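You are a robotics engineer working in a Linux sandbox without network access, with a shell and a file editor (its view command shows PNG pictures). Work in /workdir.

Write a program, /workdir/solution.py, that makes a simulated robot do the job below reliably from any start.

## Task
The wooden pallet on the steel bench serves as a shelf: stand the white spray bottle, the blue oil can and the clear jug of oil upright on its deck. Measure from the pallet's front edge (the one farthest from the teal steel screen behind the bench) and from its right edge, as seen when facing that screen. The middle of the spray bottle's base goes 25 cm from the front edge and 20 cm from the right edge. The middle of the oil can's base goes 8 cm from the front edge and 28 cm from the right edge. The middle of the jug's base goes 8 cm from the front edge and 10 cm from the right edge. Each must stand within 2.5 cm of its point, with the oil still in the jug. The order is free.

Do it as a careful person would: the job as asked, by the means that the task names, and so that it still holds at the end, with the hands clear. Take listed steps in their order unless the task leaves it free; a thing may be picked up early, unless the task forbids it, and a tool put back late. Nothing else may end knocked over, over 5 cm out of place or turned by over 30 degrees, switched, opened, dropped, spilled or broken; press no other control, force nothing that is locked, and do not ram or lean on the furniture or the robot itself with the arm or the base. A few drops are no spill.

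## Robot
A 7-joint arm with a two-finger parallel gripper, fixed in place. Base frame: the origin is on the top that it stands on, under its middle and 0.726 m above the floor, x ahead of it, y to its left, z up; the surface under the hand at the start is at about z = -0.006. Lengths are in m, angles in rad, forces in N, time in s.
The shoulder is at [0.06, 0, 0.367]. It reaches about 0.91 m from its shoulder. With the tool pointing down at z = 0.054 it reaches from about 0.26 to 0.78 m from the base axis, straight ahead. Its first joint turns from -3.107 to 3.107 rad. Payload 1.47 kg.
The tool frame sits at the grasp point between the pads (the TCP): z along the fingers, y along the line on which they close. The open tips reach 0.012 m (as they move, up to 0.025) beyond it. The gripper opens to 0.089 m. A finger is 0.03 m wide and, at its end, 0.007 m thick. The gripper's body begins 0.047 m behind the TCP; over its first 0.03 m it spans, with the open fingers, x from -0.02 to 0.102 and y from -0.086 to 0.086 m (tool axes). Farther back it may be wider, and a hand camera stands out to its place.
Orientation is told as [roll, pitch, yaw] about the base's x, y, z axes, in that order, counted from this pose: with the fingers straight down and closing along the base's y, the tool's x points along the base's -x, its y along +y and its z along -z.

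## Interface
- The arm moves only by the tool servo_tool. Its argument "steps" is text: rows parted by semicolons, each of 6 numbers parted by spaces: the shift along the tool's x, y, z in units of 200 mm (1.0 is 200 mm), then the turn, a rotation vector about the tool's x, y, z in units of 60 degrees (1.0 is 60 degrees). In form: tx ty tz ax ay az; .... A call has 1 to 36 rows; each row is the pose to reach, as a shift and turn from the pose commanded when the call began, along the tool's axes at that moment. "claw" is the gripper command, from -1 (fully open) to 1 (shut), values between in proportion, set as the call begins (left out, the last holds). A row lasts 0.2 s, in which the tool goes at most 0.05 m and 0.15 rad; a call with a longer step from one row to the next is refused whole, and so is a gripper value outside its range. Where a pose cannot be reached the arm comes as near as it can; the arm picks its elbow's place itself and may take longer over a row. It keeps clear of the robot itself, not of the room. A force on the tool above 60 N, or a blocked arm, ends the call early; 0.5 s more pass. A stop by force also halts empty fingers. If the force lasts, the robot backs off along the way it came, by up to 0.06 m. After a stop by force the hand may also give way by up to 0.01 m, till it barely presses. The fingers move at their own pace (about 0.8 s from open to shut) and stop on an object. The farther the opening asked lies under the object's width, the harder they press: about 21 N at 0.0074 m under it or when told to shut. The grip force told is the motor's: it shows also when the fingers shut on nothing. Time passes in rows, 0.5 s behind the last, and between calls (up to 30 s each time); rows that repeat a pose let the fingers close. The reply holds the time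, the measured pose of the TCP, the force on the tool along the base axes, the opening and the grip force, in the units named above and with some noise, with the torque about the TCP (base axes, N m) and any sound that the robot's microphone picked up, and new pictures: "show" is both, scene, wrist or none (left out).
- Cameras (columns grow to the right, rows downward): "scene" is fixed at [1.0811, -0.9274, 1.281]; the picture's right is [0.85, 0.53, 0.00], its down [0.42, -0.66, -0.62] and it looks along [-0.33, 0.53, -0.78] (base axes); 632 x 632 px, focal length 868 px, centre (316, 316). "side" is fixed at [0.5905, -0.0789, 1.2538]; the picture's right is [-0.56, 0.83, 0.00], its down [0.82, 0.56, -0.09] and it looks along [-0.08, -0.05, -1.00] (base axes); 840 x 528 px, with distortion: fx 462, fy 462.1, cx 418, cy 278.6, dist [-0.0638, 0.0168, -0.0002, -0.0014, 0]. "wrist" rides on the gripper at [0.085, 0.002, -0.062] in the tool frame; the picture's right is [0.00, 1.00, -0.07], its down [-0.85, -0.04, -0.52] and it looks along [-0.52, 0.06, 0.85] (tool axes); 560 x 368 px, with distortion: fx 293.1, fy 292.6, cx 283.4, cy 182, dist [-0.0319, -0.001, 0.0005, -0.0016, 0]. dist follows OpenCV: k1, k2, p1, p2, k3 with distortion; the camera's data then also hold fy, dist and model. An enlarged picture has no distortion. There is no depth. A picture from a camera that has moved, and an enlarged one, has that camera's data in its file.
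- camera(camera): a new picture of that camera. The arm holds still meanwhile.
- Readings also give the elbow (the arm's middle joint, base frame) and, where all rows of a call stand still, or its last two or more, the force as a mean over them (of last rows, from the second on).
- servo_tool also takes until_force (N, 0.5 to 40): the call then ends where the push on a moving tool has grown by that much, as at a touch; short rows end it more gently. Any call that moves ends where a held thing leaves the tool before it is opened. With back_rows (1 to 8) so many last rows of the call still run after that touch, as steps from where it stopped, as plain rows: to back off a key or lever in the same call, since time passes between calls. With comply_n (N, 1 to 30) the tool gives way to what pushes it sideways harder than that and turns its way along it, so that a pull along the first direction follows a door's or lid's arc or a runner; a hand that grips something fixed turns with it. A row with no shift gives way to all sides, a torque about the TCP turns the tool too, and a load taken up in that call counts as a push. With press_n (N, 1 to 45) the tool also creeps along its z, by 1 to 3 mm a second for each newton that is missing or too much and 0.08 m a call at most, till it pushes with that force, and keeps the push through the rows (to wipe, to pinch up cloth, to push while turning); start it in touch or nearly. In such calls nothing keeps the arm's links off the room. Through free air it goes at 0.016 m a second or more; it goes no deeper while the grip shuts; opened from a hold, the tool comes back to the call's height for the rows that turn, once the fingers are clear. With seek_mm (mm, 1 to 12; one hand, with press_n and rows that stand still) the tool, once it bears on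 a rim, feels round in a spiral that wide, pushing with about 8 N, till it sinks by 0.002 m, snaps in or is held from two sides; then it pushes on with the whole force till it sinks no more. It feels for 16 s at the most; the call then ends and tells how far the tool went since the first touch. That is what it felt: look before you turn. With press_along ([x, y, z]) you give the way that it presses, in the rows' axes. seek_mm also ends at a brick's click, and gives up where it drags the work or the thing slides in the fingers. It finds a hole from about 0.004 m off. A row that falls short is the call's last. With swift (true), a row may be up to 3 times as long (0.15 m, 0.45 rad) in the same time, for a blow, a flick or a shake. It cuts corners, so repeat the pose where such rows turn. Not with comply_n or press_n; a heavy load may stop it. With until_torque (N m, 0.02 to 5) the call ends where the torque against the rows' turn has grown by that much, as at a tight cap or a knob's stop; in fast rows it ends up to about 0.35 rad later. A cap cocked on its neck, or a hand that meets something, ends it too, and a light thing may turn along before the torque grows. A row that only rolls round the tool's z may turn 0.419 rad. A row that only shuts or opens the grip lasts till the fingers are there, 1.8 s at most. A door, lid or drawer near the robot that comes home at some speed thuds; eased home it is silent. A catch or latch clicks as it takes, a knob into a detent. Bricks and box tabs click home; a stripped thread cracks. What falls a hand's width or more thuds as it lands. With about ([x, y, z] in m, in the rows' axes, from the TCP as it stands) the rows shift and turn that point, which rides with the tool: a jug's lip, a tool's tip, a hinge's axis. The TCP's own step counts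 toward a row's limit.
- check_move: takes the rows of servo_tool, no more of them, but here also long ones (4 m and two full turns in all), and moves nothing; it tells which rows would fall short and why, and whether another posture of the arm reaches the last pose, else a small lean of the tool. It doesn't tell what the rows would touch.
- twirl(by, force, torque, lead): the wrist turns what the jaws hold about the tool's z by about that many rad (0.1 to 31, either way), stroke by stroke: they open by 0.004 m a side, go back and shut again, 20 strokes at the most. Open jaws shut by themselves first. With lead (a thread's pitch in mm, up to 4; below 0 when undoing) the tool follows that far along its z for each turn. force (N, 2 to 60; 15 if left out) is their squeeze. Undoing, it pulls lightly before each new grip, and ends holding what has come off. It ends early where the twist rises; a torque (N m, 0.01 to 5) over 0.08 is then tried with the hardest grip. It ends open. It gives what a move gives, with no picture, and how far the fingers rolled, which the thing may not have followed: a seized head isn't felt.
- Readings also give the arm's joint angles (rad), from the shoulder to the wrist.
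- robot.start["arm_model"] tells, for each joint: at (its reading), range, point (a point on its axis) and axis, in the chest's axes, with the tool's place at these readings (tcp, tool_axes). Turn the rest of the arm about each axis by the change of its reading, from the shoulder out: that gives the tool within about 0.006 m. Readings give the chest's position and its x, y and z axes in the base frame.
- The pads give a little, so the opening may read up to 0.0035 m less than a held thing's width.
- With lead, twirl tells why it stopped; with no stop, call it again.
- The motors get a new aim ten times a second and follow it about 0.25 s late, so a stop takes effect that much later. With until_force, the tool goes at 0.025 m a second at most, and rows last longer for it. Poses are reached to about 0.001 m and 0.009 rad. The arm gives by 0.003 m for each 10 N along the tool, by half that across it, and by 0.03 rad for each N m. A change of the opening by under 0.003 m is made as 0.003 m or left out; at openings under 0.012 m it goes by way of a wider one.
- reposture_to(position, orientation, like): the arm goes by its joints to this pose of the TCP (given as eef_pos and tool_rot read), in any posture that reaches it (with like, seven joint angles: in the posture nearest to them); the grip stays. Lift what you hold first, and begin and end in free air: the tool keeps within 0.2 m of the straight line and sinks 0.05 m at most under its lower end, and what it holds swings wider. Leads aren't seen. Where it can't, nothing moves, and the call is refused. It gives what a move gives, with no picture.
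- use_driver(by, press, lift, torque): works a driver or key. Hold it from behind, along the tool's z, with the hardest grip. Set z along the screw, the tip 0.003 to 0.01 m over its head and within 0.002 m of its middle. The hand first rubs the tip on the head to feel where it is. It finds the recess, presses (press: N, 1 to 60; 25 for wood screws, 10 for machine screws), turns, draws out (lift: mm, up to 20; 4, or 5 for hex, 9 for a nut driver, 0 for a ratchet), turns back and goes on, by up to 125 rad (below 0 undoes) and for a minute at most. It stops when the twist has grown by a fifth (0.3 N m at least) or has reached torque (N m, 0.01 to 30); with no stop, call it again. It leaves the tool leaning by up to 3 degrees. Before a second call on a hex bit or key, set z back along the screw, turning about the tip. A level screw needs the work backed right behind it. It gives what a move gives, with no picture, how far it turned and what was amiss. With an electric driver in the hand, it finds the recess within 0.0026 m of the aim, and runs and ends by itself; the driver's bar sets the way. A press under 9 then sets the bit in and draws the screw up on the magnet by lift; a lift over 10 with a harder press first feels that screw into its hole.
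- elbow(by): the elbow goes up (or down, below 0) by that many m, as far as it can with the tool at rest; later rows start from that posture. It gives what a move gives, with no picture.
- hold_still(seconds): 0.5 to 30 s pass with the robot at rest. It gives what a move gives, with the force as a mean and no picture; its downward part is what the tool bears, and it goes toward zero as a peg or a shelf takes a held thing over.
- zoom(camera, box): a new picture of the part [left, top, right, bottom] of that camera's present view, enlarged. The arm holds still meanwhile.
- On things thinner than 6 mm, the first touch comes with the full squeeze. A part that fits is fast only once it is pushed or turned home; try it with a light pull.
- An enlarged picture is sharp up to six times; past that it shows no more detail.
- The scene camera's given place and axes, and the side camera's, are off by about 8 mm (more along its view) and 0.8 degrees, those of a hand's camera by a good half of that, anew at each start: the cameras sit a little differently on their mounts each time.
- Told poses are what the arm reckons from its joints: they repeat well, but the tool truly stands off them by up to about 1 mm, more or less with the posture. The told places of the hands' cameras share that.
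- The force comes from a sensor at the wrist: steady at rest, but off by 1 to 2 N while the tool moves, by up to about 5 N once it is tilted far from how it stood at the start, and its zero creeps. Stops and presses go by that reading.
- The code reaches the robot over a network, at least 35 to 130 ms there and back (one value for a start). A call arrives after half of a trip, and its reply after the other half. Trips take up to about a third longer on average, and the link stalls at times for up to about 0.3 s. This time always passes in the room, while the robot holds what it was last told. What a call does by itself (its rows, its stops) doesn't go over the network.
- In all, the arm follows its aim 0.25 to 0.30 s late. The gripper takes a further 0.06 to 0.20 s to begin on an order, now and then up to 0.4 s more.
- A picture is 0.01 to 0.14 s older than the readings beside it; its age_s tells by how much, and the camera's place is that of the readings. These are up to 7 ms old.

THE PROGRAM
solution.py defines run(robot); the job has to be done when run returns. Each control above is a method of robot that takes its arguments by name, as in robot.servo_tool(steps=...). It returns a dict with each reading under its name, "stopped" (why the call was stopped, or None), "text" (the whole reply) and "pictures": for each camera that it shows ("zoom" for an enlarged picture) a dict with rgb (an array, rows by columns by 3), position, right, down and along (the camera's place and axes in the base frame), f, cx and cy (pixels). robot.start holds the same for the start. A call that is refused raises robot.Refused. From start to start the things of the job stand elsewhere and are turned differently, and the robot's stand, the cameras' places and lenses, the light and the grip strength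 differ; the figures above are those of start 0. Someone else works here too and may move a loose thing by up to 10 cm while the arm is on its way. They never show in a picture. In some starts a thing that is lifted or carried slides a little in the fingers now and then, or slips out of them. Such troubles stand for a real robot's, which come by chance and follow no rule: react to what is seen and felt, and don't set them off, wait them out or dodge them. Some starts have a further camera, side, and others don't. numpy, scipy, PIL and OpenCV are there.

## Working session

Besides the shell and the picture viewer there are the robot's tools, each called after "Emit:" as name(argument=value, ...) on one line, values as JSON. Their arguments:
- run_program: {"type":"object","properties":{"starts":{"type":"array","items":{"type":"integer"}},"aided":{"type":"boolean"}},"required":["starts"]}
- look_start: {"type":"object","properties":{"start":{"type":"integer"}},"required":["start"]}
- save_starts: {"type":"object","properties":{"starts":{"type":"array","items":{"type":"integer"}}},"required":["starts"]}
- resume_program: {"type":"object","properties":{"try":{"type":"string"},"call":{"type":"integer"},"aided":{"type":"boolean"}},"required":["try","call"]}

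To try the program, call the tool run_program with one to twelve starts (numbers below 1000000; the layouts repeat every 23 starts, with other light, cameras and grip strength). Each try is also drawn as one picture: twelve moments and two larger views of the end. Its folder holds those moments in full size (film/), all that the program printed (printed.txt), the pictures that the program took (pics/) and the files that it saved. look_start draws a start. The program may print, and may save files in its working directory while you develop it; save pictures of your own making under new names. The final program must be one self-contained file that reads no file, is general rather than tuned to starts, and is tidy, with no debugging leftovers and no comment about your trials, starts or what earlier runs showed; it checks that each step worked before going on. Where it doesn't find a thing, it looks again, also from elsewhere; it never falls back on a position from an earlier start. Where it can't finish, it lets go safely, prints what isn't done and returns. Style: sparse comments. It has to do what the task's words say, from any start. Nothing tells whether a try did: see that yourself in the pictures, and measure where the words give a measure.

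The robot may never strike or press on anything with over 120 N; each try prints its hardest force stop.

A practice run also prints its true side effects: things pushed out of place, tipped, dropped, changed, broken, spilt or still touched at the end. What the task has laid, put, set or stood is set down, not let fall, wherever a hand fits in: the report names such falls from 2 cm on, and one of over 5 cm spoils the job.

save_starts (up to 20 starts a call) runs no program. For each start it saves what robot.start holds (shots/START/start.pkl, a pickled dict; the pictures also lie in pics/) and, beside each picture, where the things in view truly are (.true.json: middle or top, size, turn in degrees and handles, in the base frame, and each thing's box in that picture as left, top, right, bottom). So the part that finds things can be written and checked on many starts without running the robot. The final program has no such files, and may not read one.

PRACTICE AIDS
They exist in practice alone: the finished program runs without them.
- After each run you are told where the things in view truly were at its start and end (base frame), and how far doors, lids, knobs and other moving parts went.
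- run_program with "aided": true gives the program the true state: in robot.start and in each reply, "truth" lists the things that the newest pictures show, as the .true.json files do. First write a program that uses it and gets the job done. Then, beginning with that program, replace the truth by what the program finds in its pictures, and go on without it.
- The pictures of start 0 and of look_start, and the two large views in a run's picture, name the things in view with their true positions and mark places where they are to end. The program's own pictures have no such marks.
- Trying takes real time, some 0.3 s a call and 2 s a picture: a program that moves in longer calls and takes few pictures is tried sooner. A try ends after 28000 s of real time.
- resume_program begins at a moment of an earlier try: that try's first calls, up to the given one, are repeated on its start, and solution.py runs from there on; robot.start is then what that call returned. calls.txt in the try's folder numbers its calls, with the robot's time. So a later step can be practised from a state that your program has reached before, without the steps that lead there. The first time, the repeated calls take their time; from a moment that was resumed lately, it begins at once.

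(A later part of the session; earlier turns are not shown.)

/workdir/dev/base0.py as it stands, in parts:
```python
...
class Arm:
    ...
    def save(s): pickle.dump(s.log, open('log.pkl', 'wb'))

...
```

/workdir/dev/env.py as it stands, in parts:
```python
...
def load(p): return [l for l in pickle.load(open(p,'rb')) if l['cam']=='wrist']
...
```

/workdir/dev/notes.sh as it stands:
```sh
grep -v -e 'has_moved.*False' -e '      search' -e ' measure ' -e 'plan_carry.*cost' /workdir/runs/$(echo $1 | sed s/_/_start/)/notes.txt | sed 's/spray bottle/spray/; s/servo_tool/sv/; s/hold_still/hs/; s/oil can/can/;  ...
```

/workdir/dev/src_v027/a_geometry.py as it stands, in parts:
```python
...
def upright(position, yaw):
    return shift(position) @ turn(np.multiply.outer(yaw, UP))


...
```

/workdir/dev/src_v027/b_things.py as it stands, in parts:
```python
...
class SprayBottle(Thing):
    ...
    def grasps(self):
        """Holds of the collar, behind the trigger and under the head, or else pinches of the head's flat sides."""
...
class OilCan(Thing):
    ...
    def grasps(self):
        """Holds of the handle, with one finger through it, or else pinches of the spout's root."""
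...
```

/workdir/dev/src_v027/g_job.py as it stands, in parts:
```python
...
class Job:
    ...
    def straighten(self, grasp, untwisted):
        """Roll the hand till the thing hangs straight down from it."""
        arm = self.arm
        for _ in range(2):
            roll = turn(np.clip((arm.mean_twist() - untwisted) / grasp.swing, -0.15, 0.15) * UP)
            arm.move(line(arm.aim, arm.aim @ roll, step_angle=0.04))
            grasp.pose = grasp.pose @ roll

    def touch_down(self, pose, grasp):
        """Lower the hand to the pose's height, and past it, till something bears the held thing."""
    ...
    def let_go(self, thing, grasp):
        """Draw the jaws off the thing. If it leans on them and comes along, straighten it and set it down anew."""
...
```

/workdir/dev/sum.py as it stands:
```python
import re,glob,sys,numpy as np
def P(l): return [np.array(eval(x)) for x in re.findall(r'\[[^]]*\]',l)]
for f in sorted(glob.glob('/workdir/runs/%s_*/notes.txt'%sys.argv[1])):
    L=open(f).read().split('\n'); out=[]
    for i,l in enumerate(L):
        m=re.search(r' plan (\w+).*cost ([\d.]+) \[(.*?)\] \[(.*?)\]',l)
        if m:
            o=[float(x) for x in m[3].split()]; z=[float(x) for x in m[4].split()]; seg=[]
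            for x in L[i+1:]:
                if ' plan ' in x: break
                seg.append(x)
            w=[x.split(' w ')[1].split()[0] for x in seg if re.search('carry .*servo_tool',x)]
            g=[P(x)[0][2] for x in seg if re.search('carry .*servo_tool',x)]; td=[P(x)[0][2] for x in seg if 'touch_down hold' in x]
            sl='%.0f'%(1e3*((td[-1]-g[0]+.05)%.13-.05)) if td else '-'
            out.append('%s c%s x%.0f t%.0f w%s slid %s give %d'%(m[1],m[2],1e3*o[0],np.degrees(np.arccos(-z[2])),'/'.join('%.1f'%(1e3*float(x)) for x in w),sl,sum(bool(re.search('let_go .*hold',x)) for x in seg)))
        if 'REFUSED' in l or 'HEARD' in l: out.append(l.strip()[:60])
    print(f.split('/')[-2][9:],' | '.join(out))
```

```bash
cd /workdir && ls runs/027_start2322/film runs/027_start2322/pics; python3 dev/sum.py 027; cat dev/hookexp.py | head -60; cat dev/trace.py
```

```text
runs/027_start2322/film:
00_0s.png
01_17s.png
02_56s.png
03_84s.png
04_106s.png
05_130s.png
06_153s.png
07_180s.png
08_213s.png
09_273s.png
10_339s.png
11_397s.png

runs/027_start2322/pics:
000_scene.json
000_scene.png
000_side.json
000_side.png
000_wrist.json
000_wrist.png
003_wrist.json
003_wrist.png
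005_wrist.json
005_wrist.png
008_wrist.json
008_wrist.png
010_wrist.json
010_wrist.png
013_wrist.json
013_wrist.png
017_zoom.json
017_zoom.png
019_zoom.json
019_zoom.png
022_zoom.json
022_zoom.png
025_zoom.json
025_zoom.png
028_zoom.json
028_zoom.png
032_zoom.json
032_zoom.png
036_zoom.json
036_zoom.png
040_zoom.json
040_zoom.png
044_zoom.json
044_zoom.png
051_wrist.json
051_wrist.png
053_wrist.json
053_wrist.png
057_wrist.json
057_wrist.png
159_zoom.json
159_zoom.png
161_zoom.json
161_zoom.png
164_wrist.json
164_wrist.png
166_wrist.json
166_wrist.png
169_wrist.json
169_wrist.png
171_wrist.json
171_wrist.png
174_wrist.json
174_wrist.png
192_zoom.json
192_zoom.png
195_zoom.json
195_zoom.png
199_wrist.json
199_wrist.png
201_wrist.json
201_wrist.png
204_wrist.json
204_wrist.png
219_zoom.json
219_zoom.png
222_zoom.json
222_zoom.png
225_wrist.json
225_wrist.png
227_wrist.json
227_wrist.png
231_zoom.json
231_zoom.png
235_zoom.json
235_zoom.png
2307 spray c2.32 x2 t78 w32.0/32.0 slid 4 give 5 | oil c3.06 x58 t50 w3.7/3.1 slid 4 give 1 | jug c1.87 x5 t13 w6.5/6.1 slid 4 give 0
2312 spray c1.12 x3 t88 w32.0/32.0 slid -0 give 5 | oil c3.04 x64 t50 w3.9/3.9 slid -0 give 1 | jug c0.36 x5 t4 w6.0/6.0 slid -0 give 0
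2313 spray c1.51 x2 t88 w31.9/31.9 slid 6 give 5 | oil c12.16 x-14 t67 w11.3/11.3 slid -0 give 0 | oil c3.27 x62 t50 w3.5/3.5 slid 5 give 1 | jug c0.25 x5 t4 w5.5/5.5 slid 3 give 0
2314 spray c1.89 x3 t78 w32.4/32.4 slid -0 give 5 | oil c2.38 x64 t50 w4.1/4.1 slid 0 give 1 | jug c0.27 x5 t4 w5.7/5.7 slid 0 give 0
2315 spray c1.44 x2 t88 w32.0/32.0 slid -0 give 6 | oil c2.37 x63 t60 w3.6/3.6 slid 0 give 1 | jug c1.19 x-15 t13 w6.0/6.0 slid -0 give 0
2316 spray c2.09 x3 t78 w32.0/32.0 slid 6 give 5 | spray c1.22 x3 t88 w32.4/32.4 slid 0 give 5 | oil c2.05 x62 t60 w3.6/3.6 slid -0 give 1 | jug c0.57 x5 t4 w5.6/5.6 slid 6 give 0
2317 spray c2.20 x3 t88 w32.4/32.4 slid -0 give 5 | oil c9.03 x-10 t0 w9.2/9.2 slid 12 give 0 | jug c0.72 x5 t4 w5.6/5.6 slid 2 give 0
2318 spray c1.93 x3 t88 w32.0/32.0 slid -0 give 5 | oil c4.53 x63 t50 w3.7/3.7 slid 2 give 1 | jug c0.98 x5 t13 w6.5/6.1 slid 0 give 0
2319 spray c1.08 x3 t88 w32.1/32.1 slid 9 give 18 | spray c0.98 x3 t88 w32.1/32.1 slid 0 give 5 | oil c11.69 x-13 t75 w10.5/10.5 slid 0 give 0 | oil c3.26 x60 t50 w3.6/3.6 slid 1 give 1 | jug c0.25 x5 t4 w6.0/5.7 slid 4 give 0
2320 spray c1.22 x2 t88 w32.0/34.5/34.5/34.5 slid 13 give 6 | spray c0.35 x3 t88 w32.4/32.4 slid 0 give 5 | oil c1.80 x60 t70 w3.2/3.2 slid 0 give 1 | jug c0.95 x5 t13 w6.0/6.0 slid 6 give 0
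2321 spray c1.13 x3 t88 w32.3/32.3 slid 0 give 5 | oil c2.19 x63 t60 w3.4/3.4 slid -0 give 1 | jug c1.53 x5 t25 w7.2/7.2 slid -0 give 0
2322 spray c2.67 x2 t68 w31.9/34.8/34.8/34.8 slid -21 give 33 | oil c4.30 x62 t50 w3.6/3.6 slid 5 give 1 | jug c0.52 x5 t4 w5.5/5.5 slid -0 give 0

np.set_printoptions(precision=3, suppress=True, linewidth=170)
def run(robot):
    class R: pass
    st = dict(robot.start); st.update(robot.hold_still(seconds=.5))
    r = R(); r.start = st; r.servo_tool = robot.servo_tool; r.hold_still = robot.hold_still
    arm = Arm(r); ch = arm.chain
    pal = upright([0.461, 0.188, 0.123], np.radians(-133.8))
    b, c, j = SprayBottle(), OilCan(), Jug()
    b.pose = upright([0.78, 0.16, 0.123], np.radians(161))
    c.pose = upright([0.659, 0.712, -0.007], np.radians(-47)); c.scale = np.array([1.05, 1.04, 1.05])
    j.pose = upright([0.342, 0.14, -0.007], np.radians(-137))
    c.spout = SPOUT
    p = plan_hook(Room(ch, pal, [b, j], j), j, c)
    held = np.linalg.inv(j.pose) @ arm.tool
    way = p.way
    hk = origin(way @ shift(j.hook)); d = np.linalg.norm((hk - origin(c.pose))[:, :2], axis=1)
    low = np.flatnonzero(np.abs(d + SPOUT[0] * 1.05) + np.abs(hk[:, 2] - (SPOUT[2] * 1.05 - 0.007)) < 1e-4)
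    a, e = low[0], low[-1]
    def show(tag):
        o = robot.camera(camera='scene'); t = [t for t in o['truth'] if t['name'] == 'oil can']
        h = origin(np.linalg.inv(c.pose) @ arm.tool @ np.linalg.inv(held) @ shift(j.hook))
        print(tag, 'hook in can', h, [(t['centre'], t['yaw'], t.get('tilt')) for t in t], [(t['centre'], t['yaw'], t.get('tilt')) for t in o['truth'] if t['name'] == 'oil jug'], arm.force)
    arm.move(paced([arm.aim, *(way[:a + 1] @ held)])); show('in')
    for k in range(a + 1, e + 6, 2):
        arm.move(list(way[k:k + 2] @ held)); show(k - a)


# ---- development tracing only
import pickle, time, traceback
np.set_printoptions(precision=3, suppress=True, linewidth=170)
LOG = []; NOTES = open('notes.txt', 'w'); STACK = []; NOW = [0]
def note(*a): print('%6.1f' % NOW[0], ' ' * len(STACK), *a, file=NOTES, flush=True)
def brief(x):
    if isinstance(x, Thing): return x.name
    if isinstance(x, Sighting): return 'at %s yaw %.0f lean %.0f s %s q %.2f' % (origin(x.pose), np.degrees(yaw_of(x.pose)), np.degrees(lean_of(x.pose)), x.scale[:2].round(2), x.quality)
    if isinstance(x, Pick): return ('cost %.2f %s %s' + ' ASIDE' * (x.way is not None)) % (x.cost, origin(x.grasp.pose), x.grasp.pose[:3, 2])
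    if isinstance(x, Carry): return 'cost %.2f' % x.cost
    if isinstance(x, tuple) and len(x) == 2 and getattr(x[0], 'shape', 0) == (4, 4): return '%s yaw %.1f q %.2f' % (origin(x[0]), np.degrees(yaw_of(x[0])), x[1])
    if isinstance(x, (bool, np.bool_, type(None))): return str(x)
    return ''
def traced(name, f, show=True):
    def g(*a, **k):
        tag = ' '.join([name] + [getattr(x, 'thing', x).name for x in a if isinstance(x, (Thing, Pick))]); STACK.append(tag)
        try: r = f(*a, **k)
        except Exception as e: STACK.pop(); note(tag, 'RAISED', repr(e)); raise
        STACK.pop()
        if show: note(tag, '#%d' % len(LOG), '->', brief(r))
        return r
    return g
for n in ('search', 'has_moved', 'spot_pallet', 'fit_pallet', 'plan_carry'): globals()[n] = traced(n, globals()[n])
for n in ('survey', 'find_pallet', 'sweep', 'measure', 'watch', 'approach', 'carry', 'touch_down', 'let_go', 'plan', 'handle'): setattr(Job, n, traced(n, getattr(Job, n), n in ('plan', 'measure', 'sweep', 'survey')))
class Spy:
    def __init__(s, r):
        s.r = r; s.start = dict(r.start); s.Refused = r.Refused; s.known = {}
        if s.start.get('time', 1) > 0:
            s.start.update(r.hold_still(seconds=.5)); s.start['pictures'] = r.camera(camera='wrist')['pictures']
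    def __getattr__(s, n):
        def f(**k):
            try: o = getattr(s.r, n)(**k)
            except s.Refused as e: note('REFUSED', n, e); raise
            NOW[0] = o.get('time', NOW[0]); s.known.update({t['name']: t for t in o.get('truth', [])})
            if o['stopped']: note('STOPPED', o['stopped'][:90])
            if 'heard' in o: note('HEARD', o['heard'])
            if 'eef_pos' in o and any(t.startswith(('carry', 'let_go', 'approach')) for t in STACK) and n != 'reposture_to':
                note(STACK[-1], n, o['eef_pos'], 'w', o['gripper_width'], 'g', o['gripper_force'], 'F', o['contact_force'], 'M', o['moment'], *[(t['centre'], t['foot_top_z'][0], t['tilt']) for t in o.get('truth', []) if t['name'].endswith(JOB[0].last.name)])
            for p in o['pictures'].values():
                a = JOB[0].arm; p = dict(p); p['rgb'] = cv2.imencode('.png', p['rgb'])[1]
                LOG.append(dict(tag='/'.join(STACK), cam='wrist', pic=p, tool=a.tool, q=a.angles, w=a.opening, truth=list(s.known.values()), things=[(t.pose, t.scale) for t in JOB[0].things]))
            return o
        return f
JOB = []; _init = Job.__init__; _run = run
def _i(s, r): JOB.append(s); _init(s, r)
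Job.__init__ = _i
def run(robot):
    try: _run(Spy(robot))
    finally:
        j = JOB[0]
        pickle.dump(dict(log=LOG, cal=(j.camera.correction, j.camera.cast, j.pallet), things=[(t.pose, t.scale) for t in j.things], start={k: v for k, v in robot.start.items() if k != 'pictures'}), open('trace.pkl', 'wb'))
```

```bash
cd /workdir && python3 -c "
from PIL import Image
ims=[Image.open('runs/027_start2322/film/'+n) for n in ['05_130s.png','06_153s.png','07_180s.png','08_213s.png']]
print(ims[0].size)
W=Image.new('RGB',(1400,700))
w,h=ims[0].size
for i,im in enumerate(ims):
    W.paste(im.crop((int(w*.65),int(h*.25),w,int(h*.75))).resize((350,500),Image.LANCZOS),(350*i,0))
W=W.crop((0,0,1400,500)); W.save('v/a.png')
"; cat runs/027_start2322/calls.txt | sed -n 50,125p | cut -c1-110
```

```text
(640, 400)
50 117.7 s servo_tool
51 123.2 s servo_tool
52 124.4 s hold_still
53 125.5 s hold_still
54 126.6 s hold_still
55 127.7 s hold_still
56 128.8 s hold_still
57 130.3 s servo_tool
58 131.4 s hold_still
59 132.5 s hold_still
60 133.6 s hold_still
61 134.7 s hold_still
62 136.2 s servo_tool
63 137.3 s hold_still
64 139.2 s servo_tool
65 140.3 s hold_still
66 142.4 s servo_tool
67 143.9 s servo_tool
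68 145.0 s hold_still
69 145.9 s servo_tool
70 147.0 s hold_still
71 147.9 s servo_tool
72 149.0 s hold_still
73 150.1 s hold_still
74 151.2 s hold_still
75 152.3 s hold_still
76 153.5 s hold_still
77 155.5 s servo_tool
78 156.3 s servo_tool
79 158.0 s servo_tool
80 161.1 s servo_tool
81 162.2 s hold_still
82 163.3 s hold_still
83 164.5 s hold_still
84 165.6 s hold_still
85 166.4 s servo_tool
86 167.6 s hold_still
87 168.7 s hold_still
88 169.8 s hold_still
89 170.9 s hold_still
90 171.8 s servo_tool
91 172.9 s hold_still
92 174.9 s servo_tool
93 176.0 s hold_still
94 177.4 s servo_tool
95 178.9 s servo_tool
96 180.0 s hold_still
97 181.2 s hold_still
98 182.3 s hold_still
99 183.4 s hold_still
100 184.5 s hold_still
101 186.5 s servo_tool
102 187.4 s servo_tool
103 189.1 s servo_tool
104 191.0 s servo_tool
105 192.1 s hold_still
106 193.2 s hold_still
107 194.3 s hold_still
108 195.4 s hold_still
109 196.3 s servo_tool
110 197.4 s hold_still
111 198.6 s hold_still
112 199.7 s hold_still
113 200.8 s hold_still
114 201.7 s servo_tool
115 202.8 s hold_still
116 204.2 s servo_tool
117 205.4 s hold_still
118 206.2 s servo_tool
119 207.3 s hold_still
120 209.2 s servo_tool
121 210.3 s servo_tool
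122 211.4 s hold_still
123 212.5 s hold_still
124 213.6 s hold_still
125 214.7 s hold_still
```

View /workdir/v/a.png

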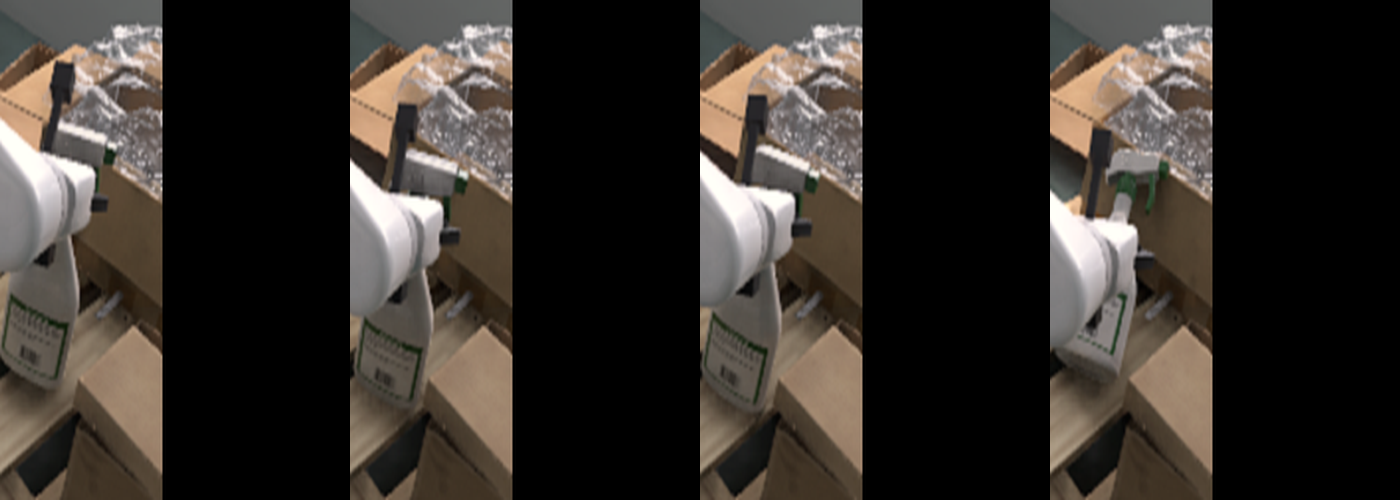

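```bash
cd /workdir && cat build.sh; cat dev/rel.py | head -40; cat dev/env.py; sed -n 1,102p src/a_geometry.py; python3 - <<'E'
import json,glob
f=sorted(glob.glob('shots/0/*/*scene*.true.json')+glob.glob('shots/0/*scene*.true.json'))[0]
d=json.load(open(f))
for t in (d if isinstance(d,list) else d['things']):
    if 'spray' in t['name']: print(t)
E
```

```text
cat src/[a-g]*.py "$@" > solution.py && python3 -m py_compile solution.py

# ---- practice only: exercise the release with a bottle that hangs askew (made by rolling/loosening my own hand)
def work(self):
    views = self.find_pallet(); arm = self.arm; t = self.things[0]
    for thing in self.things: self.sight(thing, views, arm.chain.shoulder, 1.2)
    move, gw, st = arm.move, arm.give_way, self.straighten
    for n in range(5):
        self.measure(t); pick = self.plan(t); done = []
        if not pick: break
        def mv(path, **k):
            r = move(path, **k)
            if STACK[-1].startswith('carry') and not k and not done:
                done.append(1); arm.set_opening(0.037); arm.set_opening(0); arm.arrived = True
            return r
        arm.move = mv
        first = [n % 2]
        def st2(*a):
            if n % 2 and STACK[-1].startswith('carry'): return
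            st(*a)
        def gw2():
            if first[0]: first[0] = 0
            else: gw()
        self.straighten, arm.give_way = st2, gw2
        self.handle(pick)
Job.work = work
import pickle,glob,sys,time,os
sys.path.insert(0,'/workdir/dev')
from show import sheet
exec(''.join(open(f).read() for f in sorted(glob.glob('/workdir/src/[a-e]*.py'))))
exec(open('/workdir/dev/truth.py').read())
np.set_printoptions(precision=2,suppress=True,linewidth=200)
LOGS=sorted(p for p in glob.glob('/workdir/runs/*/log.pkl') if p.split('/')[-2][:3]>='008' and '008_start5' not in p and '008_start13' not in p)
def load(p): return [l for l in pickle.load(open(p,'rb')) if l['cam']=='wrist']
def nm(p): return p.split('/')[-2].replace('_start','_')
def mk(l,c=None):
    v=View(l['pic'],l['tool'],l['w']); v.log=l
    if c: v.adjust(*c[:2])
    return v
def calib(p,redo=False):
    f=p.replace('log.pkl','cal.pkl')
    if os.path.exists(f) and not redo: return pickle.load(open(f,'rb'))
    L=load(p); S=[mk(l) for l in L if l['tag']=='survey'][:5]; P=[mk(l) for l in L if l['tag']=='pallet']
    p0,q0=spot_pallet(S); c=mount_correction(S+P)
    for v in S+P: v.adjust(c,np.zeros(3))
    p1,q1=fit_pallet(P,p0); r=(c,colour_cast(S+P,p1),p1,p0,q0,q1); pickle.dump(r,open(f,'wb')); return r
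def trace(run):
    T=pickle.load(open(glob.glob('/workdir/runs/%s/trace.pkl'%run.replace('_','_start'))[0],'rb'))
    for l in T['log']: l['pic']['rgb']=cv2.imdecode(l['pic']['rgb'],1)
    return T
def ol(v,t,s,K=400): return draw(v,t,s.pose,s.scale,K=K,cols=np.vstack(list(outline(t,stretched(s.pose,s.scale),v,.004).values())))
def br(s): return 'None' if s is None else '%s yaw %4.0f lean %2.0f s %s q %.2f'%((origin(s.pose)*1e3).round(),np.degrees(yaw_of(s.pose)),np.degrees(lean_of(s.pose)),s.scale,s.quality)
"""Stand the spray bottle, the oil can and the jug of oil on their points on the pallet."""
from copy import copy
from dataclasses import dataclass
from itertools import combinations, product

import cv2
import numpy as np
from scipy.optimize import least_squares
from scipy.spatial import ConvexHull, cKDTree
from scipy.spatial.transform import Rotation

UP = np.array([0.0, 0.0, 1.0])
POINTING_DOWN = np.diag([-1.0, 1.0, -1.0])
FULL_OPENING = 0.089
TRAVEL_HEIGHT = 0.40
FALLEN_LEAN = 0.1
PALLET_HEIGHT = 0.13
BOARDS = ((0.0, 0.097), (0.102, 0.199), (0.229, 0.321))  # from the pallet's front edge


# ---------------------------------------------------------------- geometry

def unit(v):
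    return v / np.maximum(np.linalg.norm(v, axis=-1, keepdims=True), 1e-12)


def wrap(angle):
    return (angle + np.pi) % (2 * np.pi) - np.pi


def make_pose(rotation, position):
    rotation, position = np.asarray(rotation, float), np.asarray(position, float)
    pose = np.zeros(np.broadcast_shapes(rotation.shape[:-2], position.shape[:-1]) + (4, 4))
    pose[..., :3, :3], pose[..., :3, 3], pose[..., 3, 3] = rotation, position, 1
    return pose


def shift(vector):
    return make_pose(np.eye(3), vector)


def turn(rotvec):
    rotvec = np.asarray(rotvec, float)
    matrix = Rotation.from_rotvec(rotvec.reshape(-1, 3)).as_matrix()
    return make_pose(matrix.reshape(rotvec.shape + (3,)), np.zeros(3))


def upright(position, yaw):
    return shift(position) @ turn(np.multiply.outer(yaw, UP))


def origin(pose):
    return pose[..., :3, 3]


def yaw_of(pose):
    return np.arctan2(pose[..., 1, 0], pose[..., 0, 0])


def lean_of(pose):
    return np.arccos(np.clip(pose[..., 2, 2], -1, 1))


def transform(pose, points):
    return points @ np.swapaxes(pose[..., :3, :3], -1, -2) + pose[..., None, :3, 3]


def turn_between(a, b):
    """Rotation vector, in base axes, that takes pose a to pose b."""
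    matrix = b[..., :3, :3] @ np.swapaxes(a[..., :3, :3], -1, -2)
    return Rotation.from_matrix(matrix.reshape(-1, 3, 3)).as_rotvec().reshape(matrix.shape[:-1])


def blend(a, b, share):
    rotation = turn(turn_between(a, b) * share) @ a
    return make_pose(rotation[..., :3, :3], origin(a) + (origin(b) - origin(a)) * share)


def line(a, b, step=0.03, step_angle=0.1):
    """Poses that lead from a to b, without a."""
    count = max(np.linalg.norm(origin(b) - origin(a), axis=-1).max() / step,
                np.linalg.norm(turn_between(a, b), axis=-1).max() / step_angle)
    count = max(1, int(np.ceil(count - 1e-6)))
    return [blend(a, b, k / count) for k in range(1, count + 1)]


def paced(poses, step=0.035, step_angle=0.14):
    """Poses along a path, without the first: slow at its ends and where its own poses lie close."""
    poses = np.array(poses)
    lengths = np.maximum(np.linalg.norm(np.diff(origin(poses), axis=0), axis=1) / step,
                         np.linalg.norm(turn_between(poses[:-1], poses[1:]), axis=1) / step_angle).clip(0.7)
    count = int(lengths.sum()) + 3
    speeds = np.minimum(3, np.minimum(np.arange(count), np.arange(count)[::-1]) + 1)
    covered = np.cumsum(speeds) / speeds.sum() * lengths.sum()
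    places = np.interp(covered, np.r_[0, np.cumsum(lengths)], range(len(poses)))
    return [blend(poses[int(place)], poses[int(np.ceil(place))], place % 1) for place in places]


def hand_pose(position, heading, tilt, bank=0.0):
    """Fingers tilted from straight down toward heading, camera on top; angles in degrees."""
    heading, tilt, bank = np.radians([heading, tilt, bank])
    return upright(position, heading) @ turn([bank, 0, 0]) @ turn([0, -tilt, 0]) @ turn([np.pi, 0, 0])
{'name': 'spray bottle', 'centre': [0.574, -0.081, 0.129], 'size': [0.111, 0.058, 0.27], 'yaw': -176.0, 'tilt': 0, 'foot_top_z': [-0.006, 0.264], 'box': [311, 228, 375, 351]}
{'name': 'spray bottle trigger', 'centre': [0.611, -0.078, 0.219], 'handles': [[0.618, -0.078, 0.214]], 'moves': 'turns', 'axis': [-0.07, 1.0, 0.0], 'pivot': [0.607, -0.078, 0.242], 'now': -0.0, 'shut_open': [0.0, 20.0], 'box': [357, 255, 367, 275]}
```

```bash
cd /workdir && for r in 027_2316 027_2319 027_2320; do echo == $r; sh dev/notes.sh $r | grep -v ' hs ' | grep -E 'spray|touch_down|STOPPED' | sed -n 3,40p | cut -c1-150; done
```

```text
== 027_2316
 55.9 search spray #10 -> at [0.425 0.143 0. ] yaw -139 lean 0 s [1. 0.99] q 1.03
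 55.9 search spray #10 -> at [ 0.425 0.143 -0.001] yaw -139 lean 0 s [1. 1.] q 1.04
 78.2 plan spray #14 -> cost 2.09 [0.003 0.003 0.203] [-0.413 -0.887 -0.208]
 97.3 approach spray sv [0.4418, 0.0821, 0.2035] w 0.0888 g 0.0 F [0.1, 0.0, 0.0] M [0.05, 0.02, 0.04]
 100.5 approach spray sv [0.4417, 0.0821, 0.2033] w 0.0452 g 0.1 F [0.4, 0.1, 0.0] M [0.05, 0.04, 0.08]
 103.5 approach spray sv [0.4247, 0.1397, 0.2028] w 0.0452 g 0.0 F [-0.2, -0.1, -0.3] M [0.1, 0.03, -0.02]
 111.7 carry spray sv [0.4254, 0.1393, 0.2032] w 0.032 g 27.9 F [1.1, 0.7, 0.7] M [0.08, 0.03, -0.03]
 117.0 carry spray sv [0.8225, 0.1061, 0.3641] w 0.032 g 28.2 F [-0.2, -0.1, -7.8] M [0.03, 0.0, -0.02]
 121.3 STOPPED stopped in row 8: the force on the tool changed by as much as was asked; the commanded pos
 121.3 touch_down sv [0.8234, 0.1053, 0.3389] w 0.032 g 28.0 F [-0.5, -0.3, -3.4] M [0.07, -0.01, 0.0]
 125.1 let_go spray sv [0.823, 0.1051, 0.3383] w 0.0448 g 0.1 F [-1.3, -0.5, 0.4] M [0.04, -0.02, -0.04]
 126.3 let_go spray sv [0.8235, 0.1059, 0.3257] w 0.0448 g 0.0 F [0.1, -0.1, 0.4] M [-0.01, 0.03, 0.04]
 133.2 let_go spray sv [0.796, 0.0521, 0.3256] w 0.0448 g 0.0 F [-0.1, -0.2, 0.2] M [0.02, 0.01, -0.01]
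 134.0 let_go spray sv [0.7964, 0.0524, 0.3321] w 0.0448 g 0.1 F [0.2, -0.1, 0.1] M [0.03, 0.02, 0.01]
 135.8 let_go spray sv [0.7964, 0.0524, 0.332] w 0.0 g 23.3 F [0.1, 0.1, 0.0] M [0.04, 0.01, -0.01]
 145.5 search spray #19 -> at [0.824 0.095 0.13 ] yaw 180 lean 0 s [0.99 1. ] q 0.96
 145.5 search spray #19 -> at [0.823 0.095 0.13 ] yaw 180 lean 0 s [1. 0.99] q 0.98
 145.5 plan spray #19 -> cost 1.22 [ 0.003 -0.002 0.204] [-0.642 0.766 -0.035]
 157.4 approach spray sv [0.7819, 0.1438, 0.3346] w 0.0888 g 0.0 F [-0.2, 0.2, 0.1] M [0.01, -0.03, -0.02]
 160.7 approach spray sv [0.7818, 0.143, 0.3338] w 0.0452 g 0.1 F [0.3, -0.1, 0.2] M [0.03, -0.03, -0.05]
 163.7 approach spray sv [0.8205, 0.0973, 0.334] w 0.0452 g 0.0 F [-0.3, 0.5, 0.2] M [0.03, -0.03, -0.04]
 171.8 carry spray sv [0.8207, 0.0974, 0.3341] w 0.0324 g 28.2 F [0.7, 1.0, 0.8] M [0.02, 0.04, -0.01]
 174.9 carry spray sv [0.8224, 0.1098, 0.3636] w 0.0324 g 27.6 F [0.1, 0.2, -7.8] M [0.04, 0.0, -0.06]
 179.4 STOPPED stopped in row 9: the force on the tool changed by as much as was asked; the commanded pos
 179.4 touch_down sv [0.8231, 0.1108, 0.3342] w 0.0324 g 28.2 F [0.0, 0.0, -3.7] M [-0.02, -0.05, 0.02]
 181.8 let_go spray sv [0.8223, 0.1106, 0.3341] w 0.0448 g 0.0 F [0.2, 0.2, 0.3] M [0.05, 0.0, -0.07]
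 182.8 let_go spray sv [0.8223, 0.1107, 0.3282] w 0.0448 g 0.0 F [0.0, 0.1, 0.5] M [0.05, 0.02, -0.02]
 189.8 let_go spray sv [0.7827, 0.1558, 0.3284] w 0.0448 g 0.0 F [0.3, 0.0, 0.2] M [0.03, -0.02, -0.06]
 190.5 let_go spray sv [0.783, 0.1558, 0.3337] w 0.0448 g 0.0 F [0.2, 0.2, 0.4] M [0.05, 0.01, -0.06]
 192.3 let_go spray sv [0.783, 0.1558, 0.3336] w 0.0 g 22.4 F [0.2, 0.1, 0.4] M [0.05, 0.01, -0.05]
 205.2 search spray #24 -> at [0.825 0.108 0.13 ] yaw -179 lean 0 s [1. 1.] q 0.92
 205.2 search spray #24 -> at [0.825 0.108 0.13 ] yaw -179 lean 0 s [0.99 1. ] q 0.94
 236.6 STOPPED stopped in row 9: the force on the tool changed by as much as was asked; the commanded pos
 236.6 touch_down sv [0.7766, 0.2247, 0.1973] w 0.0036 g 25.5 F [1.4, -0.1, 0.0] M [0.05, -0.1, -0.02]
 291.9 STOPPED stopped in row 8: the force on the tool changed by as much as was asked; the commanded pos
 291.9 touch_down sv [0.6119, 0.2097, 0.2479] w 0.0056 g 27.4 F [-0.1, -0.2, -2.7] M [0.23, 0.05, -0.01]
 319.0 search spray #36 -> at [0.826 0.108 0.13 ] yaw -179 lean 0 s [0.99 1. ] q 0.94
 319.0 search spray #36 -> at [0.825 0.108 0.13 ] yaw -179 lean 0 s [1. 1.] q 0.96
== 027_2319
 67.4 search spray #10 -> at [ 0.481 -0.433 -0.009] yaw 138 lean 0 s [1. 0.99] q 1.12
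 67.4 search spray #10 -> at [ 0.482 -0.433 -0.008] yaw 138 lean 0 s [1. 1.] q 1.11
 94.4 plan spray #14 -> cost 1.08 [ 0.003 -0.003 0.206] [-0.422 0.906 -0.035]
 107.7 approach spray sv [0.4979, -0.3719, 0.1962] w 0.0888 g 0.1 F [-0.5, 0.7, -0.4] M [-0.04, 0.02, 0.09]
 110.9 approach spray sv [0.498, -0.3719, 0.1966] w 0.0453 g 0.1 F [-0.8, 0.7, -0.1] M [-0.01, 0.01, 0.14]
 113.9 approach spray sv [0.4809, -0.4286, 0.1961] w 0.0453 g 0.1 F [-1.3, 2.2, -0.3] M [-0.02, 0.01, 0.2]
 122.4 carry spray sv [0.4811, -0.4292, 0.1969] w 0.0321 g 28.3 F [0.3, 0.4, 0.5] M [-0.01, 0.02, 0.19]
 127.2 carry spray sv [0.0777, -0.7383, 0.3558] w 0.0321 g 28.1 F [-0.8, 0.2, -7.6] M [0.0, 0.02, 0.09]
 131.4 STOPPED stopped in row 7: the force on the tool changed by as much as was asked; the commanded pos
 131.4 touch_down sv [0.0779, -0.7383, 0.3362] w 0.0321 g 27.7 F [-0.9, 0.5, -3.8] M [-0.02, 0.04, 0.09]
 134.1 let_go spray sv [0.0779, -0.7382, 0.3357] w 0.0444 g 0.2 F [-0.6, 0.9, -2.1] M [-0.02, -0.08, 0.1]
 135.6 let_go spray sv [0.0779, -0.7377, 0.3205] w 0.0444 g 0.0 F [-0.9, 1.7, 0.1] M [0.03, -0.03, 0.13]
 137.5 let_go spray sv [0.0751, -0.7342, 0.3205] w 0.0444 g 0.1 F [-1.1, 1.7, -0.8] M [0.02, 0.0, 0.09]
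 139.4 let_go spray sv [0.0742, -0.7315, 0.3206] w 0.0447 g 0.4 F [-0.3, 0.1, -0.2] M [0.01, 0.02, 0.09]
 141.3 let_go spray sv [0.0752, -0.7339, 0.3203] w 0.0444 g 0.0 F [-1.2, 2.0, 0.4] M [-0.02, 0.01, 0.13]
 143.3 let_go spray sv [0.0749, -0.731, 0.3205] w 0.0447 g 0.5 F [-0.1, -0.3, 0.4] M [0.03, -0.02, 0.12]
 145.4 let_go spray sv [0.0757, -0.7344, 0.3204] w 0.0444 g 0.1 F [-1.5, 1.7, 0.5] M [-0.03, -0.01, 0.12]
 147.5 let_go spray sv [0.0747, -0.731, 0.3204] w 0.0447 g 0.9 F [-0.1, -0.4, 0.5] M [0.02, -0.02, 0.11]
 149.4 let_go spray sv [0.0752, -0.7339, 0.3201] w 0.0444 g 0.0 F [-1.5, 1.4, 0.3] M [0.01, -0.03, 0.08]
 151.3 let_go spray sv [0.0745, -0.7307, 0.3206] w 0.0447 g 0.4 F [-0.5, -0.9, 0.4] M [0.0, 0.0, 0.07]
 153.3 let_go spray sv [0.0753, -0.7338, 0.3202] w 0.0444 g 0.1 F [-1.8, 1.5, 0.3] M [0.02, -0.02, 0.12]
 155.2 let_go spray sv [0.0744, -0.7313, 0.3205] w 0.0447 g 0.5 F [-0.3, -0.7, 0.8] M [0.04, -0.04, 0.08]
 157.2 let_go spray sv [0.0753, -0.7341, 0.3198] w 0.0444 g 0.1 F [-0.9, 1.8, 0.0] M [0.01, -0.01, 0.09]
 159.1 let_go spray sv [0.0743, -0.7314, 0.3206] w 0.0447 g 0.9 F [-0.1, -0.8, 0.7] M [0.02, -0.01, 0.05]
 161.0 let_go spray sv [0.0752, -0.7342, 0.3198] w 0.0444 g 0.0 F [-1.4, 1.6, 0.4] M [0.0, -0.02, 0.1]
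 163.0 let_go spray sv [0.0744, -0.7312, 0.3214] w 0.0447 g 0.7 F [-0.4, -0.6, 0.8] M [0.02, -0.02, 0.13]
 169.2 let_go spray sv [0.1257, -0.7005, 0.3206] w 0.0447 g 0.1 F [-0.9, 0.3, 0.3] M [0.02, -0.03, 0.09]
 170.1 let_go spray sv [0.1253, -0.7005, 0.3261] w 0.0447 g 0.0 F [-0.8, 0.5, 0.0] M [-0.01, 0.0, 0.1]
 171.9 let_go spray sv [0.1253, -0.7006, 0.3261] w 0.0 g 16.1 F [-0.8, 0.4, 0.0] M [-0.01, -0.01, 0.09]
 184.8 search spray #19 -> at [ 0.091 -0.73 0.121] yaw 98 lean 0 s [1. 1.] q 0.92
 184.8 search spray #19 -> at [ 0.091 -0.731 0.12 ] yaw 98 lean 0 s [1. 0.99] q 0.93
 184.8 plan spray #19 -> cost 0.98 [ 0.003 -0.003 0.205] [-0.422 0.906 -0.035]
 198.7 approach spray sv [0.1434, -0.6943, 0.3263] w 0.0888 g 0.1 F [-1.1, 0.2, 0.3] M [0.03, -0.04, 0.12]
 201.8 approach spray sv [0.1433, -0.6942, 0.3262] w 0.0453 g 0.1 F [-1.0, 0.3, 0.4] M [0.04, -0.05, 0.12]
 204.8 approach spray sv [0.0929, -0.7266, 0.3258] w 0.0447 g 0.0 F [-1.2, 0.9, 0.1] M [0.02, -0.03, 0.09]
 213.2 carry spray sv [0.0933, -0.7267, 0.326] w 0.0321 g 27.6 F [0.1, -0.6, 0.8] M [0.03, -0.02, 0.11]
 217.0 carry spray sv [0.0776, -0.7373, 0.3557] w 0.0321 g 27.5 F [-0.6, 0.2, -7.7] M [0.03, -0.05, 0.07]
 221.6 STOPPED stopped in row 9: the force on the tool changed by as much as was asked; the commanded pos
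== 027_2320
 68.5 search spray #10 -> at [ 0.65 0.283 -0.008] yaw -138 lean 0 s [1.01 1. ] q 0.90
 68.5 search spray #10 -> at [ 0.651 0.283 -0.007] yaw -138 lean 0 s [1. 1.] q 0.91
 92.1 plan spray #14 -> cost 1.22 [ 0.002 -0.003 0.206] [-0.174 0.984 -0.035]
 105.1 approach spray sv [0.5995, 0.3206, 0.1981] w 0.0888 g 0.0 F [0.0, 1.2, -0.3] M [-0.06, -0.04, -0.13]
 108.1 approach spray sv [0.5994, 0.3206, 0.1979] w 0.0453 g 0.0 F [-0.2, 0.7, -0.3] M [-0.04, -0.04, -0.07]
 111.1 approach spray sv [0.6473, 0.2835, 0.1976] w 0.0453 g 0.0 F [-1.8, 0.7, -0.4] M [-0.07, -0.09, -0.09]
 119.3 carry spray sv [0.6473, 0.2839, 0.1979] w 0.032 g 27.3 F [0.7, 1.5, -0.4] M [-0.09, -0.02, -0.07]
 123.1 carry spray sv [0.8946, 0.1189, 0.3571] w 0.0345 g 28.3 F [0.1, 1.1, -8.2] M [0.05, -0.16, -0.17]
 129.8 carry spray sv [0.8951, 0.1188, 0.357] w 0.0345 g 28.1 F [-0.3, 0.6, -8.5] M [-0.05, -0.16, -0.09]
 134.9 carry spray sv [0.8947, 0.1191, 0.3572] w 0.0345 g 28.1 F [0.0, 0.6, -8.2] M [-0.07, -0.1, -0.09]
 137.8 STOPPED stopped in row 7: the force on the tool changed by as much as was asked; the commanded pos
 137.8 touch_down sv [0.8956, 0.1194, 0.3411] w 0.034 g 28.1 F [0.0, 0.8, -3.5] M [-0.07, -0.1, -0.13]
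 140.3 let_go spray sv [0.8948, 0.1193, 0.3403] w 0.0439 g 0.0 F [-0.3, 0.7, -3.4] M [0.01, -0.07, -0.11]
 141.7 let_go spray sv [0.8949, 0.1194, 0.322] w 0.0444 g 0.0 F [-0.8, -0.2, -0.2] M [-0.02, -0.05, -0.11]
 143.6 let_go spray sv [0.893, 0.1161, 0.3217] w 0.0449 g 0.0 F [-0.2, 1.0, 0.0] M [-0.02, -0.01, -0.13]
 150.7 let_go spray sv [0.8384, 0.1408, 0.3224] w 0.0449 g 0.1 F [-0.1, 1.1, -0.2] M [-0.03, -0.03, -0.14]
 151.5 let_go spray sv [0.8393, 0.1411, 0.3279] w 0.0449 g 0.1 F [0.0, 0.7, -0.1] M [-0.03, -0.02, -0.1]
 153.1 let_go spray sv [0.8394, 0.1412, 0.3277] w 0.0 g 20.1 F [0.0, 0.7, -0.3] M [-0.04, -0.05, -0.1]
 168.2 search spray #19 -> at [0.883 0.124 0.122] yaw -121 lean 0 s [1. 1.01] q 0.94
 168.2 search spray #19 -> at [0.883 0.124 0.121] yaw -121 lean 0 s [1.01 1. ] q 0.96
 168.2 plan spray #19 -> cost 0.35 [ 0.003 -0.002 0.205] [-0.642 0.766 -0.035]
 184.8 approach spray sv [0.82, 0.1133, 0.3264] w 0.0888 g 0.2 F [-0.1, 0.6, -0.4] M [-0.01, -0.06, -0.08]
 188.2 approach spray sv [0.82, 0.1131, 0.3275] w 0.0453 g 0.0 F [0.2, 0.7, -0.4] M [-0.01, -0.06, -0.09]
 191.2 approach spray sv [0.8788, 0.1216, 0.3269] w 0.0453 g 0.1 F [0.1, 0.9, -0.3] M [-0.02, -0.04, -0.13]
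 199.2 carry spray sv [0.8789, 0.1228, 0.3271] w 0.0324 g 28.0 F [0.1, 2.2, -0.2] M [0.0, -0.07, -0.1]
 201.2 carry spray sv [0.8946, 0.1185, 0.3567] w 0.0324 g 27.5 F [-0.2, 0.9, -8.2] M [0.0, -0.02, -0.12]
 205.8 STOPPED stopped in row 9: the force on the tool changed by as much as was asked; the commanded pos
 205.8 touch_down sv [0.8948, 0.1183, 0.3271] w 0.0324 g 28.0 F [0.6, 0.3, -3.8] M [-0.02, -0.05, -0.08]
 208.4 let_go spray sv [0.8948, 0.1179, 0.327] w 0.0449 g 0.0 F [0.0, 0.7, -0.4] M [0.0, -0.06, -0.11]
 209.4 let_go spray sv [0.8951, 0.1176, 0.3211] w 0.0449 g 0.0 F [0.1, 0.8, -0.3] M [-0.02, -0.05, -0.12]
 216.6 let_go spray sv [0.835, 0.1096, 0.3205] w 0.0449 g 0.1 F [-0.1, 0.6, -0.3] M [-0.01, -0.05, -0.09]
 217.5 let_go spray sv [0.835, 0.1096, 0.3269] w 0.0449 g 0.0 F [-0.1, 0.6, -0.2] M [-0.01, -0.03, -0.08]
 219.1 let_go spray sv [0.835, 0.1093, 0.3268] w 0.0 g 22.8 F [-0.1, 0.6, -0.2] M [-0.01, -0.03, -0.09]
 235.0 search spray #24 -> at [0.899 0.118 0.122] yaw -122 lean 0 s [1.01 1. ] q 0.95
 235.0 search spray #24 -> at [0.9 0.118 0.123] yaw -122 lean 0 s [1. 1.01] q 0.96
 263.8 STOPPED stopped in row 9: the force on the tool changed by as much as was asked; the commanded pos
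 263.8 touch_down sv [0.8621, 0.2413, 0.1879] w 0.0032 g 25.5 F [-0.2, 0.3, -0.7] M [-0.05, -0.12, -0.09]
 316.1 STOPPED stopped in row 8: the force on the tool changed by as much as was asked; the commanded pos
```

```bash
cd /workdir && cat > dev/relexp.py <<'E'

np.set_printoptions(precision=3, suppress=True, linewidth=170)
def run(robot):
    def show(tag, r):
        o = robot.camera(camera='scene'); t = {t['name']: t for t in o['truth']}
        b, g = t.get('spray bottle', {}), t.get('spray bottle trigger', {})
        print(tag, r['eef_pos'], r['gripper_width'], 'F', r['contact_force'], 'M', r['moment'], '|', b.get('centre'), b.get('yaw'), b.get('tilt'), b.get('foot_top_z'), g.get('pivot'), g.get('axis'))
    class R:
        Refused = robot.Refused
        def servo_tool(s, **k):
            r = robot.servo_tool(**k); show(str(k.get('claw', '')), r); robot.camera(camera='wrist'); return r
        def __getattr__(s, n): return getattr(robot, n)
    r = R(); r.start = dict(robot.start); r.start.update(robot.hold_still(seconds=.5)); r.start['pictures'] = robot.camera(camera='wrist')['pictures']
    show('start', r.start)
    job = Job(r); arm = job.arm
    print(arm.tool)
    job.pallet = upright([0.487, 0.22, 0.122], np.radians(-132.9))
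    b = job.bottle
    grasp = min(b.grasps(), key=lambda g: np.linalg.norm(g.pose[:3, 2] - [-0.161, -0.913, -0.375]))
    down = arm.tool.copy(); down[2, 3] = 0.122 + grasp.pose[2, 3]
    job.straighten(grasp, UNTWISTED)
    job.touch_down(down, grasp)
    job.let_go(b, grasp)
UNTWISTED = 0.015
E
sh build.sh dev/relexp.py
```

```text
(no output)
```

Emit:
resume_program(try="027_start2322", call=51, aided=true)

```text
start 2322: the program crashed; ended at 125 s after 3 calls; force stops 0; side effects: spray is still touched; picture: runs/028_start2322/film.png
truly, at the start (base frame, m): spray bottle middle [0.2, 0.364, 0.129], turned -137.0 degrees; front of the pallet top [0.769, 0.252, 0.124], turned -133.0 degrees; oil can middle [0.495, 0.559, 0.086], turned -37.0 degrees; oil jug middle [0.349, 0.171, 0.067], turned -139.0 degrees; spray bottle trigger middle [0.227, 0.389, 0.22], turned to -0.0 degrees (shut 0.0, open 20.0); steel sleeve middle [0.457, 0.055, 0.064], turned 76.0 degrees; steel sleeve middle [0.472, 0.031, 0.07], turned 23.0 degrees
truly, at the end (base frame, m): spray bottle middle [0.794, 0.194, 0.279], turned 162.0 degrees; front of the pallet top [0.769, 0.252, 0.124], turned -133.0 degrees; oil can middle [0.495, 0.559, 0.086], turned -37.0 degrees; oil jug middle [0.349, 0.171, 0.067], turned -139.0 degrees; spray bottle trigger middle [0.843, 0.185, 0.363], turned to -0.0 degrees (shut 0.0, open 20.0); lined carton right flap middle [0.921, 0.366, 0.231], turned to 256.0 degrees (shut 0.0, open 256.0); flat cardboard box middle [0.982, -0.011, 0.254], turned -131.0 degrees; empty carton middle [0.986, 0.042, 0.182], turned -121.0 degrees; paper wrapper middle [0.963, 0.427, 0.16], its own corners [[0.983, 0.472, 0.164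], [0.929, 0.395, 0.163], [0.943, 0.381, 0.15], [1.002, 0.456, 0.152]], 29% lying open; paper wrapper middle [0.939, 0.444, 0.16], its own corners [[0.92, 0.399, 0.162], [0.973, 0.477, 0.162], [0.959, 0.491, 0.155], [0.9, 0.414, 0.154]], 28% lying open; paper wrapper middle [1.014, 0.388, 0.159], its own corners [[0.995, 0.343, 0.161], [1.048, 0.421, 0.159], [1.035, 0.434, 0.153], [0.975, 0.359, 0.154]], 29% lying open; paper wrapper middle [0.978, 0.415, 0.14], its own corners [[0.958, 0.371, 0.145], [1.013, 0.448, 0.145], [0.997, 0.462, 0.132], [0.94, 0.384, 0.133]], 28% lying open; paper wrapper middle [0.951, 0.436, 0.139], its own corners [[0.969, 0.482, 0.142], [0.914, 0.405, 0.142], [0.934, 0.389, 0.133], [0.99, 0.466, 0.135]], 29% lying open; paper wrapper middle [1.001, 0.399, 0.14], its own corners [[1.02, 0.444, 0.144], [0.965, 0.367, 0.144], [0.983, 0.352, 0.132], [1.04, 0.429, 0.134]], 29% lying open; paper wrapper middle [0.89, 0.482, 0.16], its own corners [[0.91, 0.527, 0.165], [0.855, 0.45, 0.165], [0.87, 0.436, 0.152], [0.929, 0.512, 0.152]], 28% lying open; paper wrapper middle [0.928, 0.453, 0.14], its own corners [[0.909, 0.407, 0.145], [0.964, 0.485, 0.145], [0.948, 0.499, 0.132], [0.891, 0.421, 0.133]], 29% lying open
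truly, parts that move: spray bottle trigger turns from 0 (shut) to 20 (open) degrees: -0 at the start, -0 to -0 on the way, -0 at the end; flapped carton left flap turns from 0 (shut) to 130 (open) degrees: 130 at the start, 130 to 130 on the way, 130 at the end; flapped carton right flap turns from 0 (shut) to 178 (open) degrees: 178 at the start, 178 to 178 on the way, 178 at the end; lined carton right flap turns from 0 (shut) to 256 (open) degrees: 256 at the start, 256 to 256 on the way, 256 at the end; lined carton near flap turns from 0 (shut) to 186 (open) degrees: 186 at the start, 186 to 186 on the way, 186 at the end
start [0.8032, 0.1946, 0.3559] 0.0348 F [-0.1, -0.3, -7.3] M [-0.12, -0.13, 0.06] | [0.794, 0.194, 0.279] 162.0 9 [0.135, 0.422] [0.843, 0.187, 0.386] [0.3, 0.95, -0.08]
[[ 0.133  0.933  0.334  0.803]
 [ 0.35  -0.36   0.865  0.195]
 [ 0.927  0.002 -0.374  0.356]
 [ 0.     0.     0.     1.   ]]
Traceback (most recent call last):
  File "solution.py", line 1628, in run
    grasp = min(b.grasps(), key=lambda g: np.linalg.norm(g.pose[:3, 2] - [-0.161, -0.913, -0.375]))
                ~~~~~~~~^^
  File "solution.py", line 245, in grasps
    short = 0.011 if self.fallen() else 0.003
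                     ~~~~~~~~~~~^^
  File "solution.py", line 203, in fallen
    return lean_of(self.pose) > FALLEN_LEAN
           ~~~~~~~^^^^^^^^^^^
  File "solution.py", line 61, in lean_of
    return np.arccos(np.clip(pose[..., 2, 2], -1, 1))
                             ~~~~^^^^^^^^^^^
TypeError: 'NoneType' object is not subscriptable
```

```bash
cd /workdir && sed -i 's/    b = job.bottle$/    b = job.bottle; b.pose = np.eye(4)/' dev/relexp.py && sh build.sh dev/relexp.py
```

```text
(no output)
```

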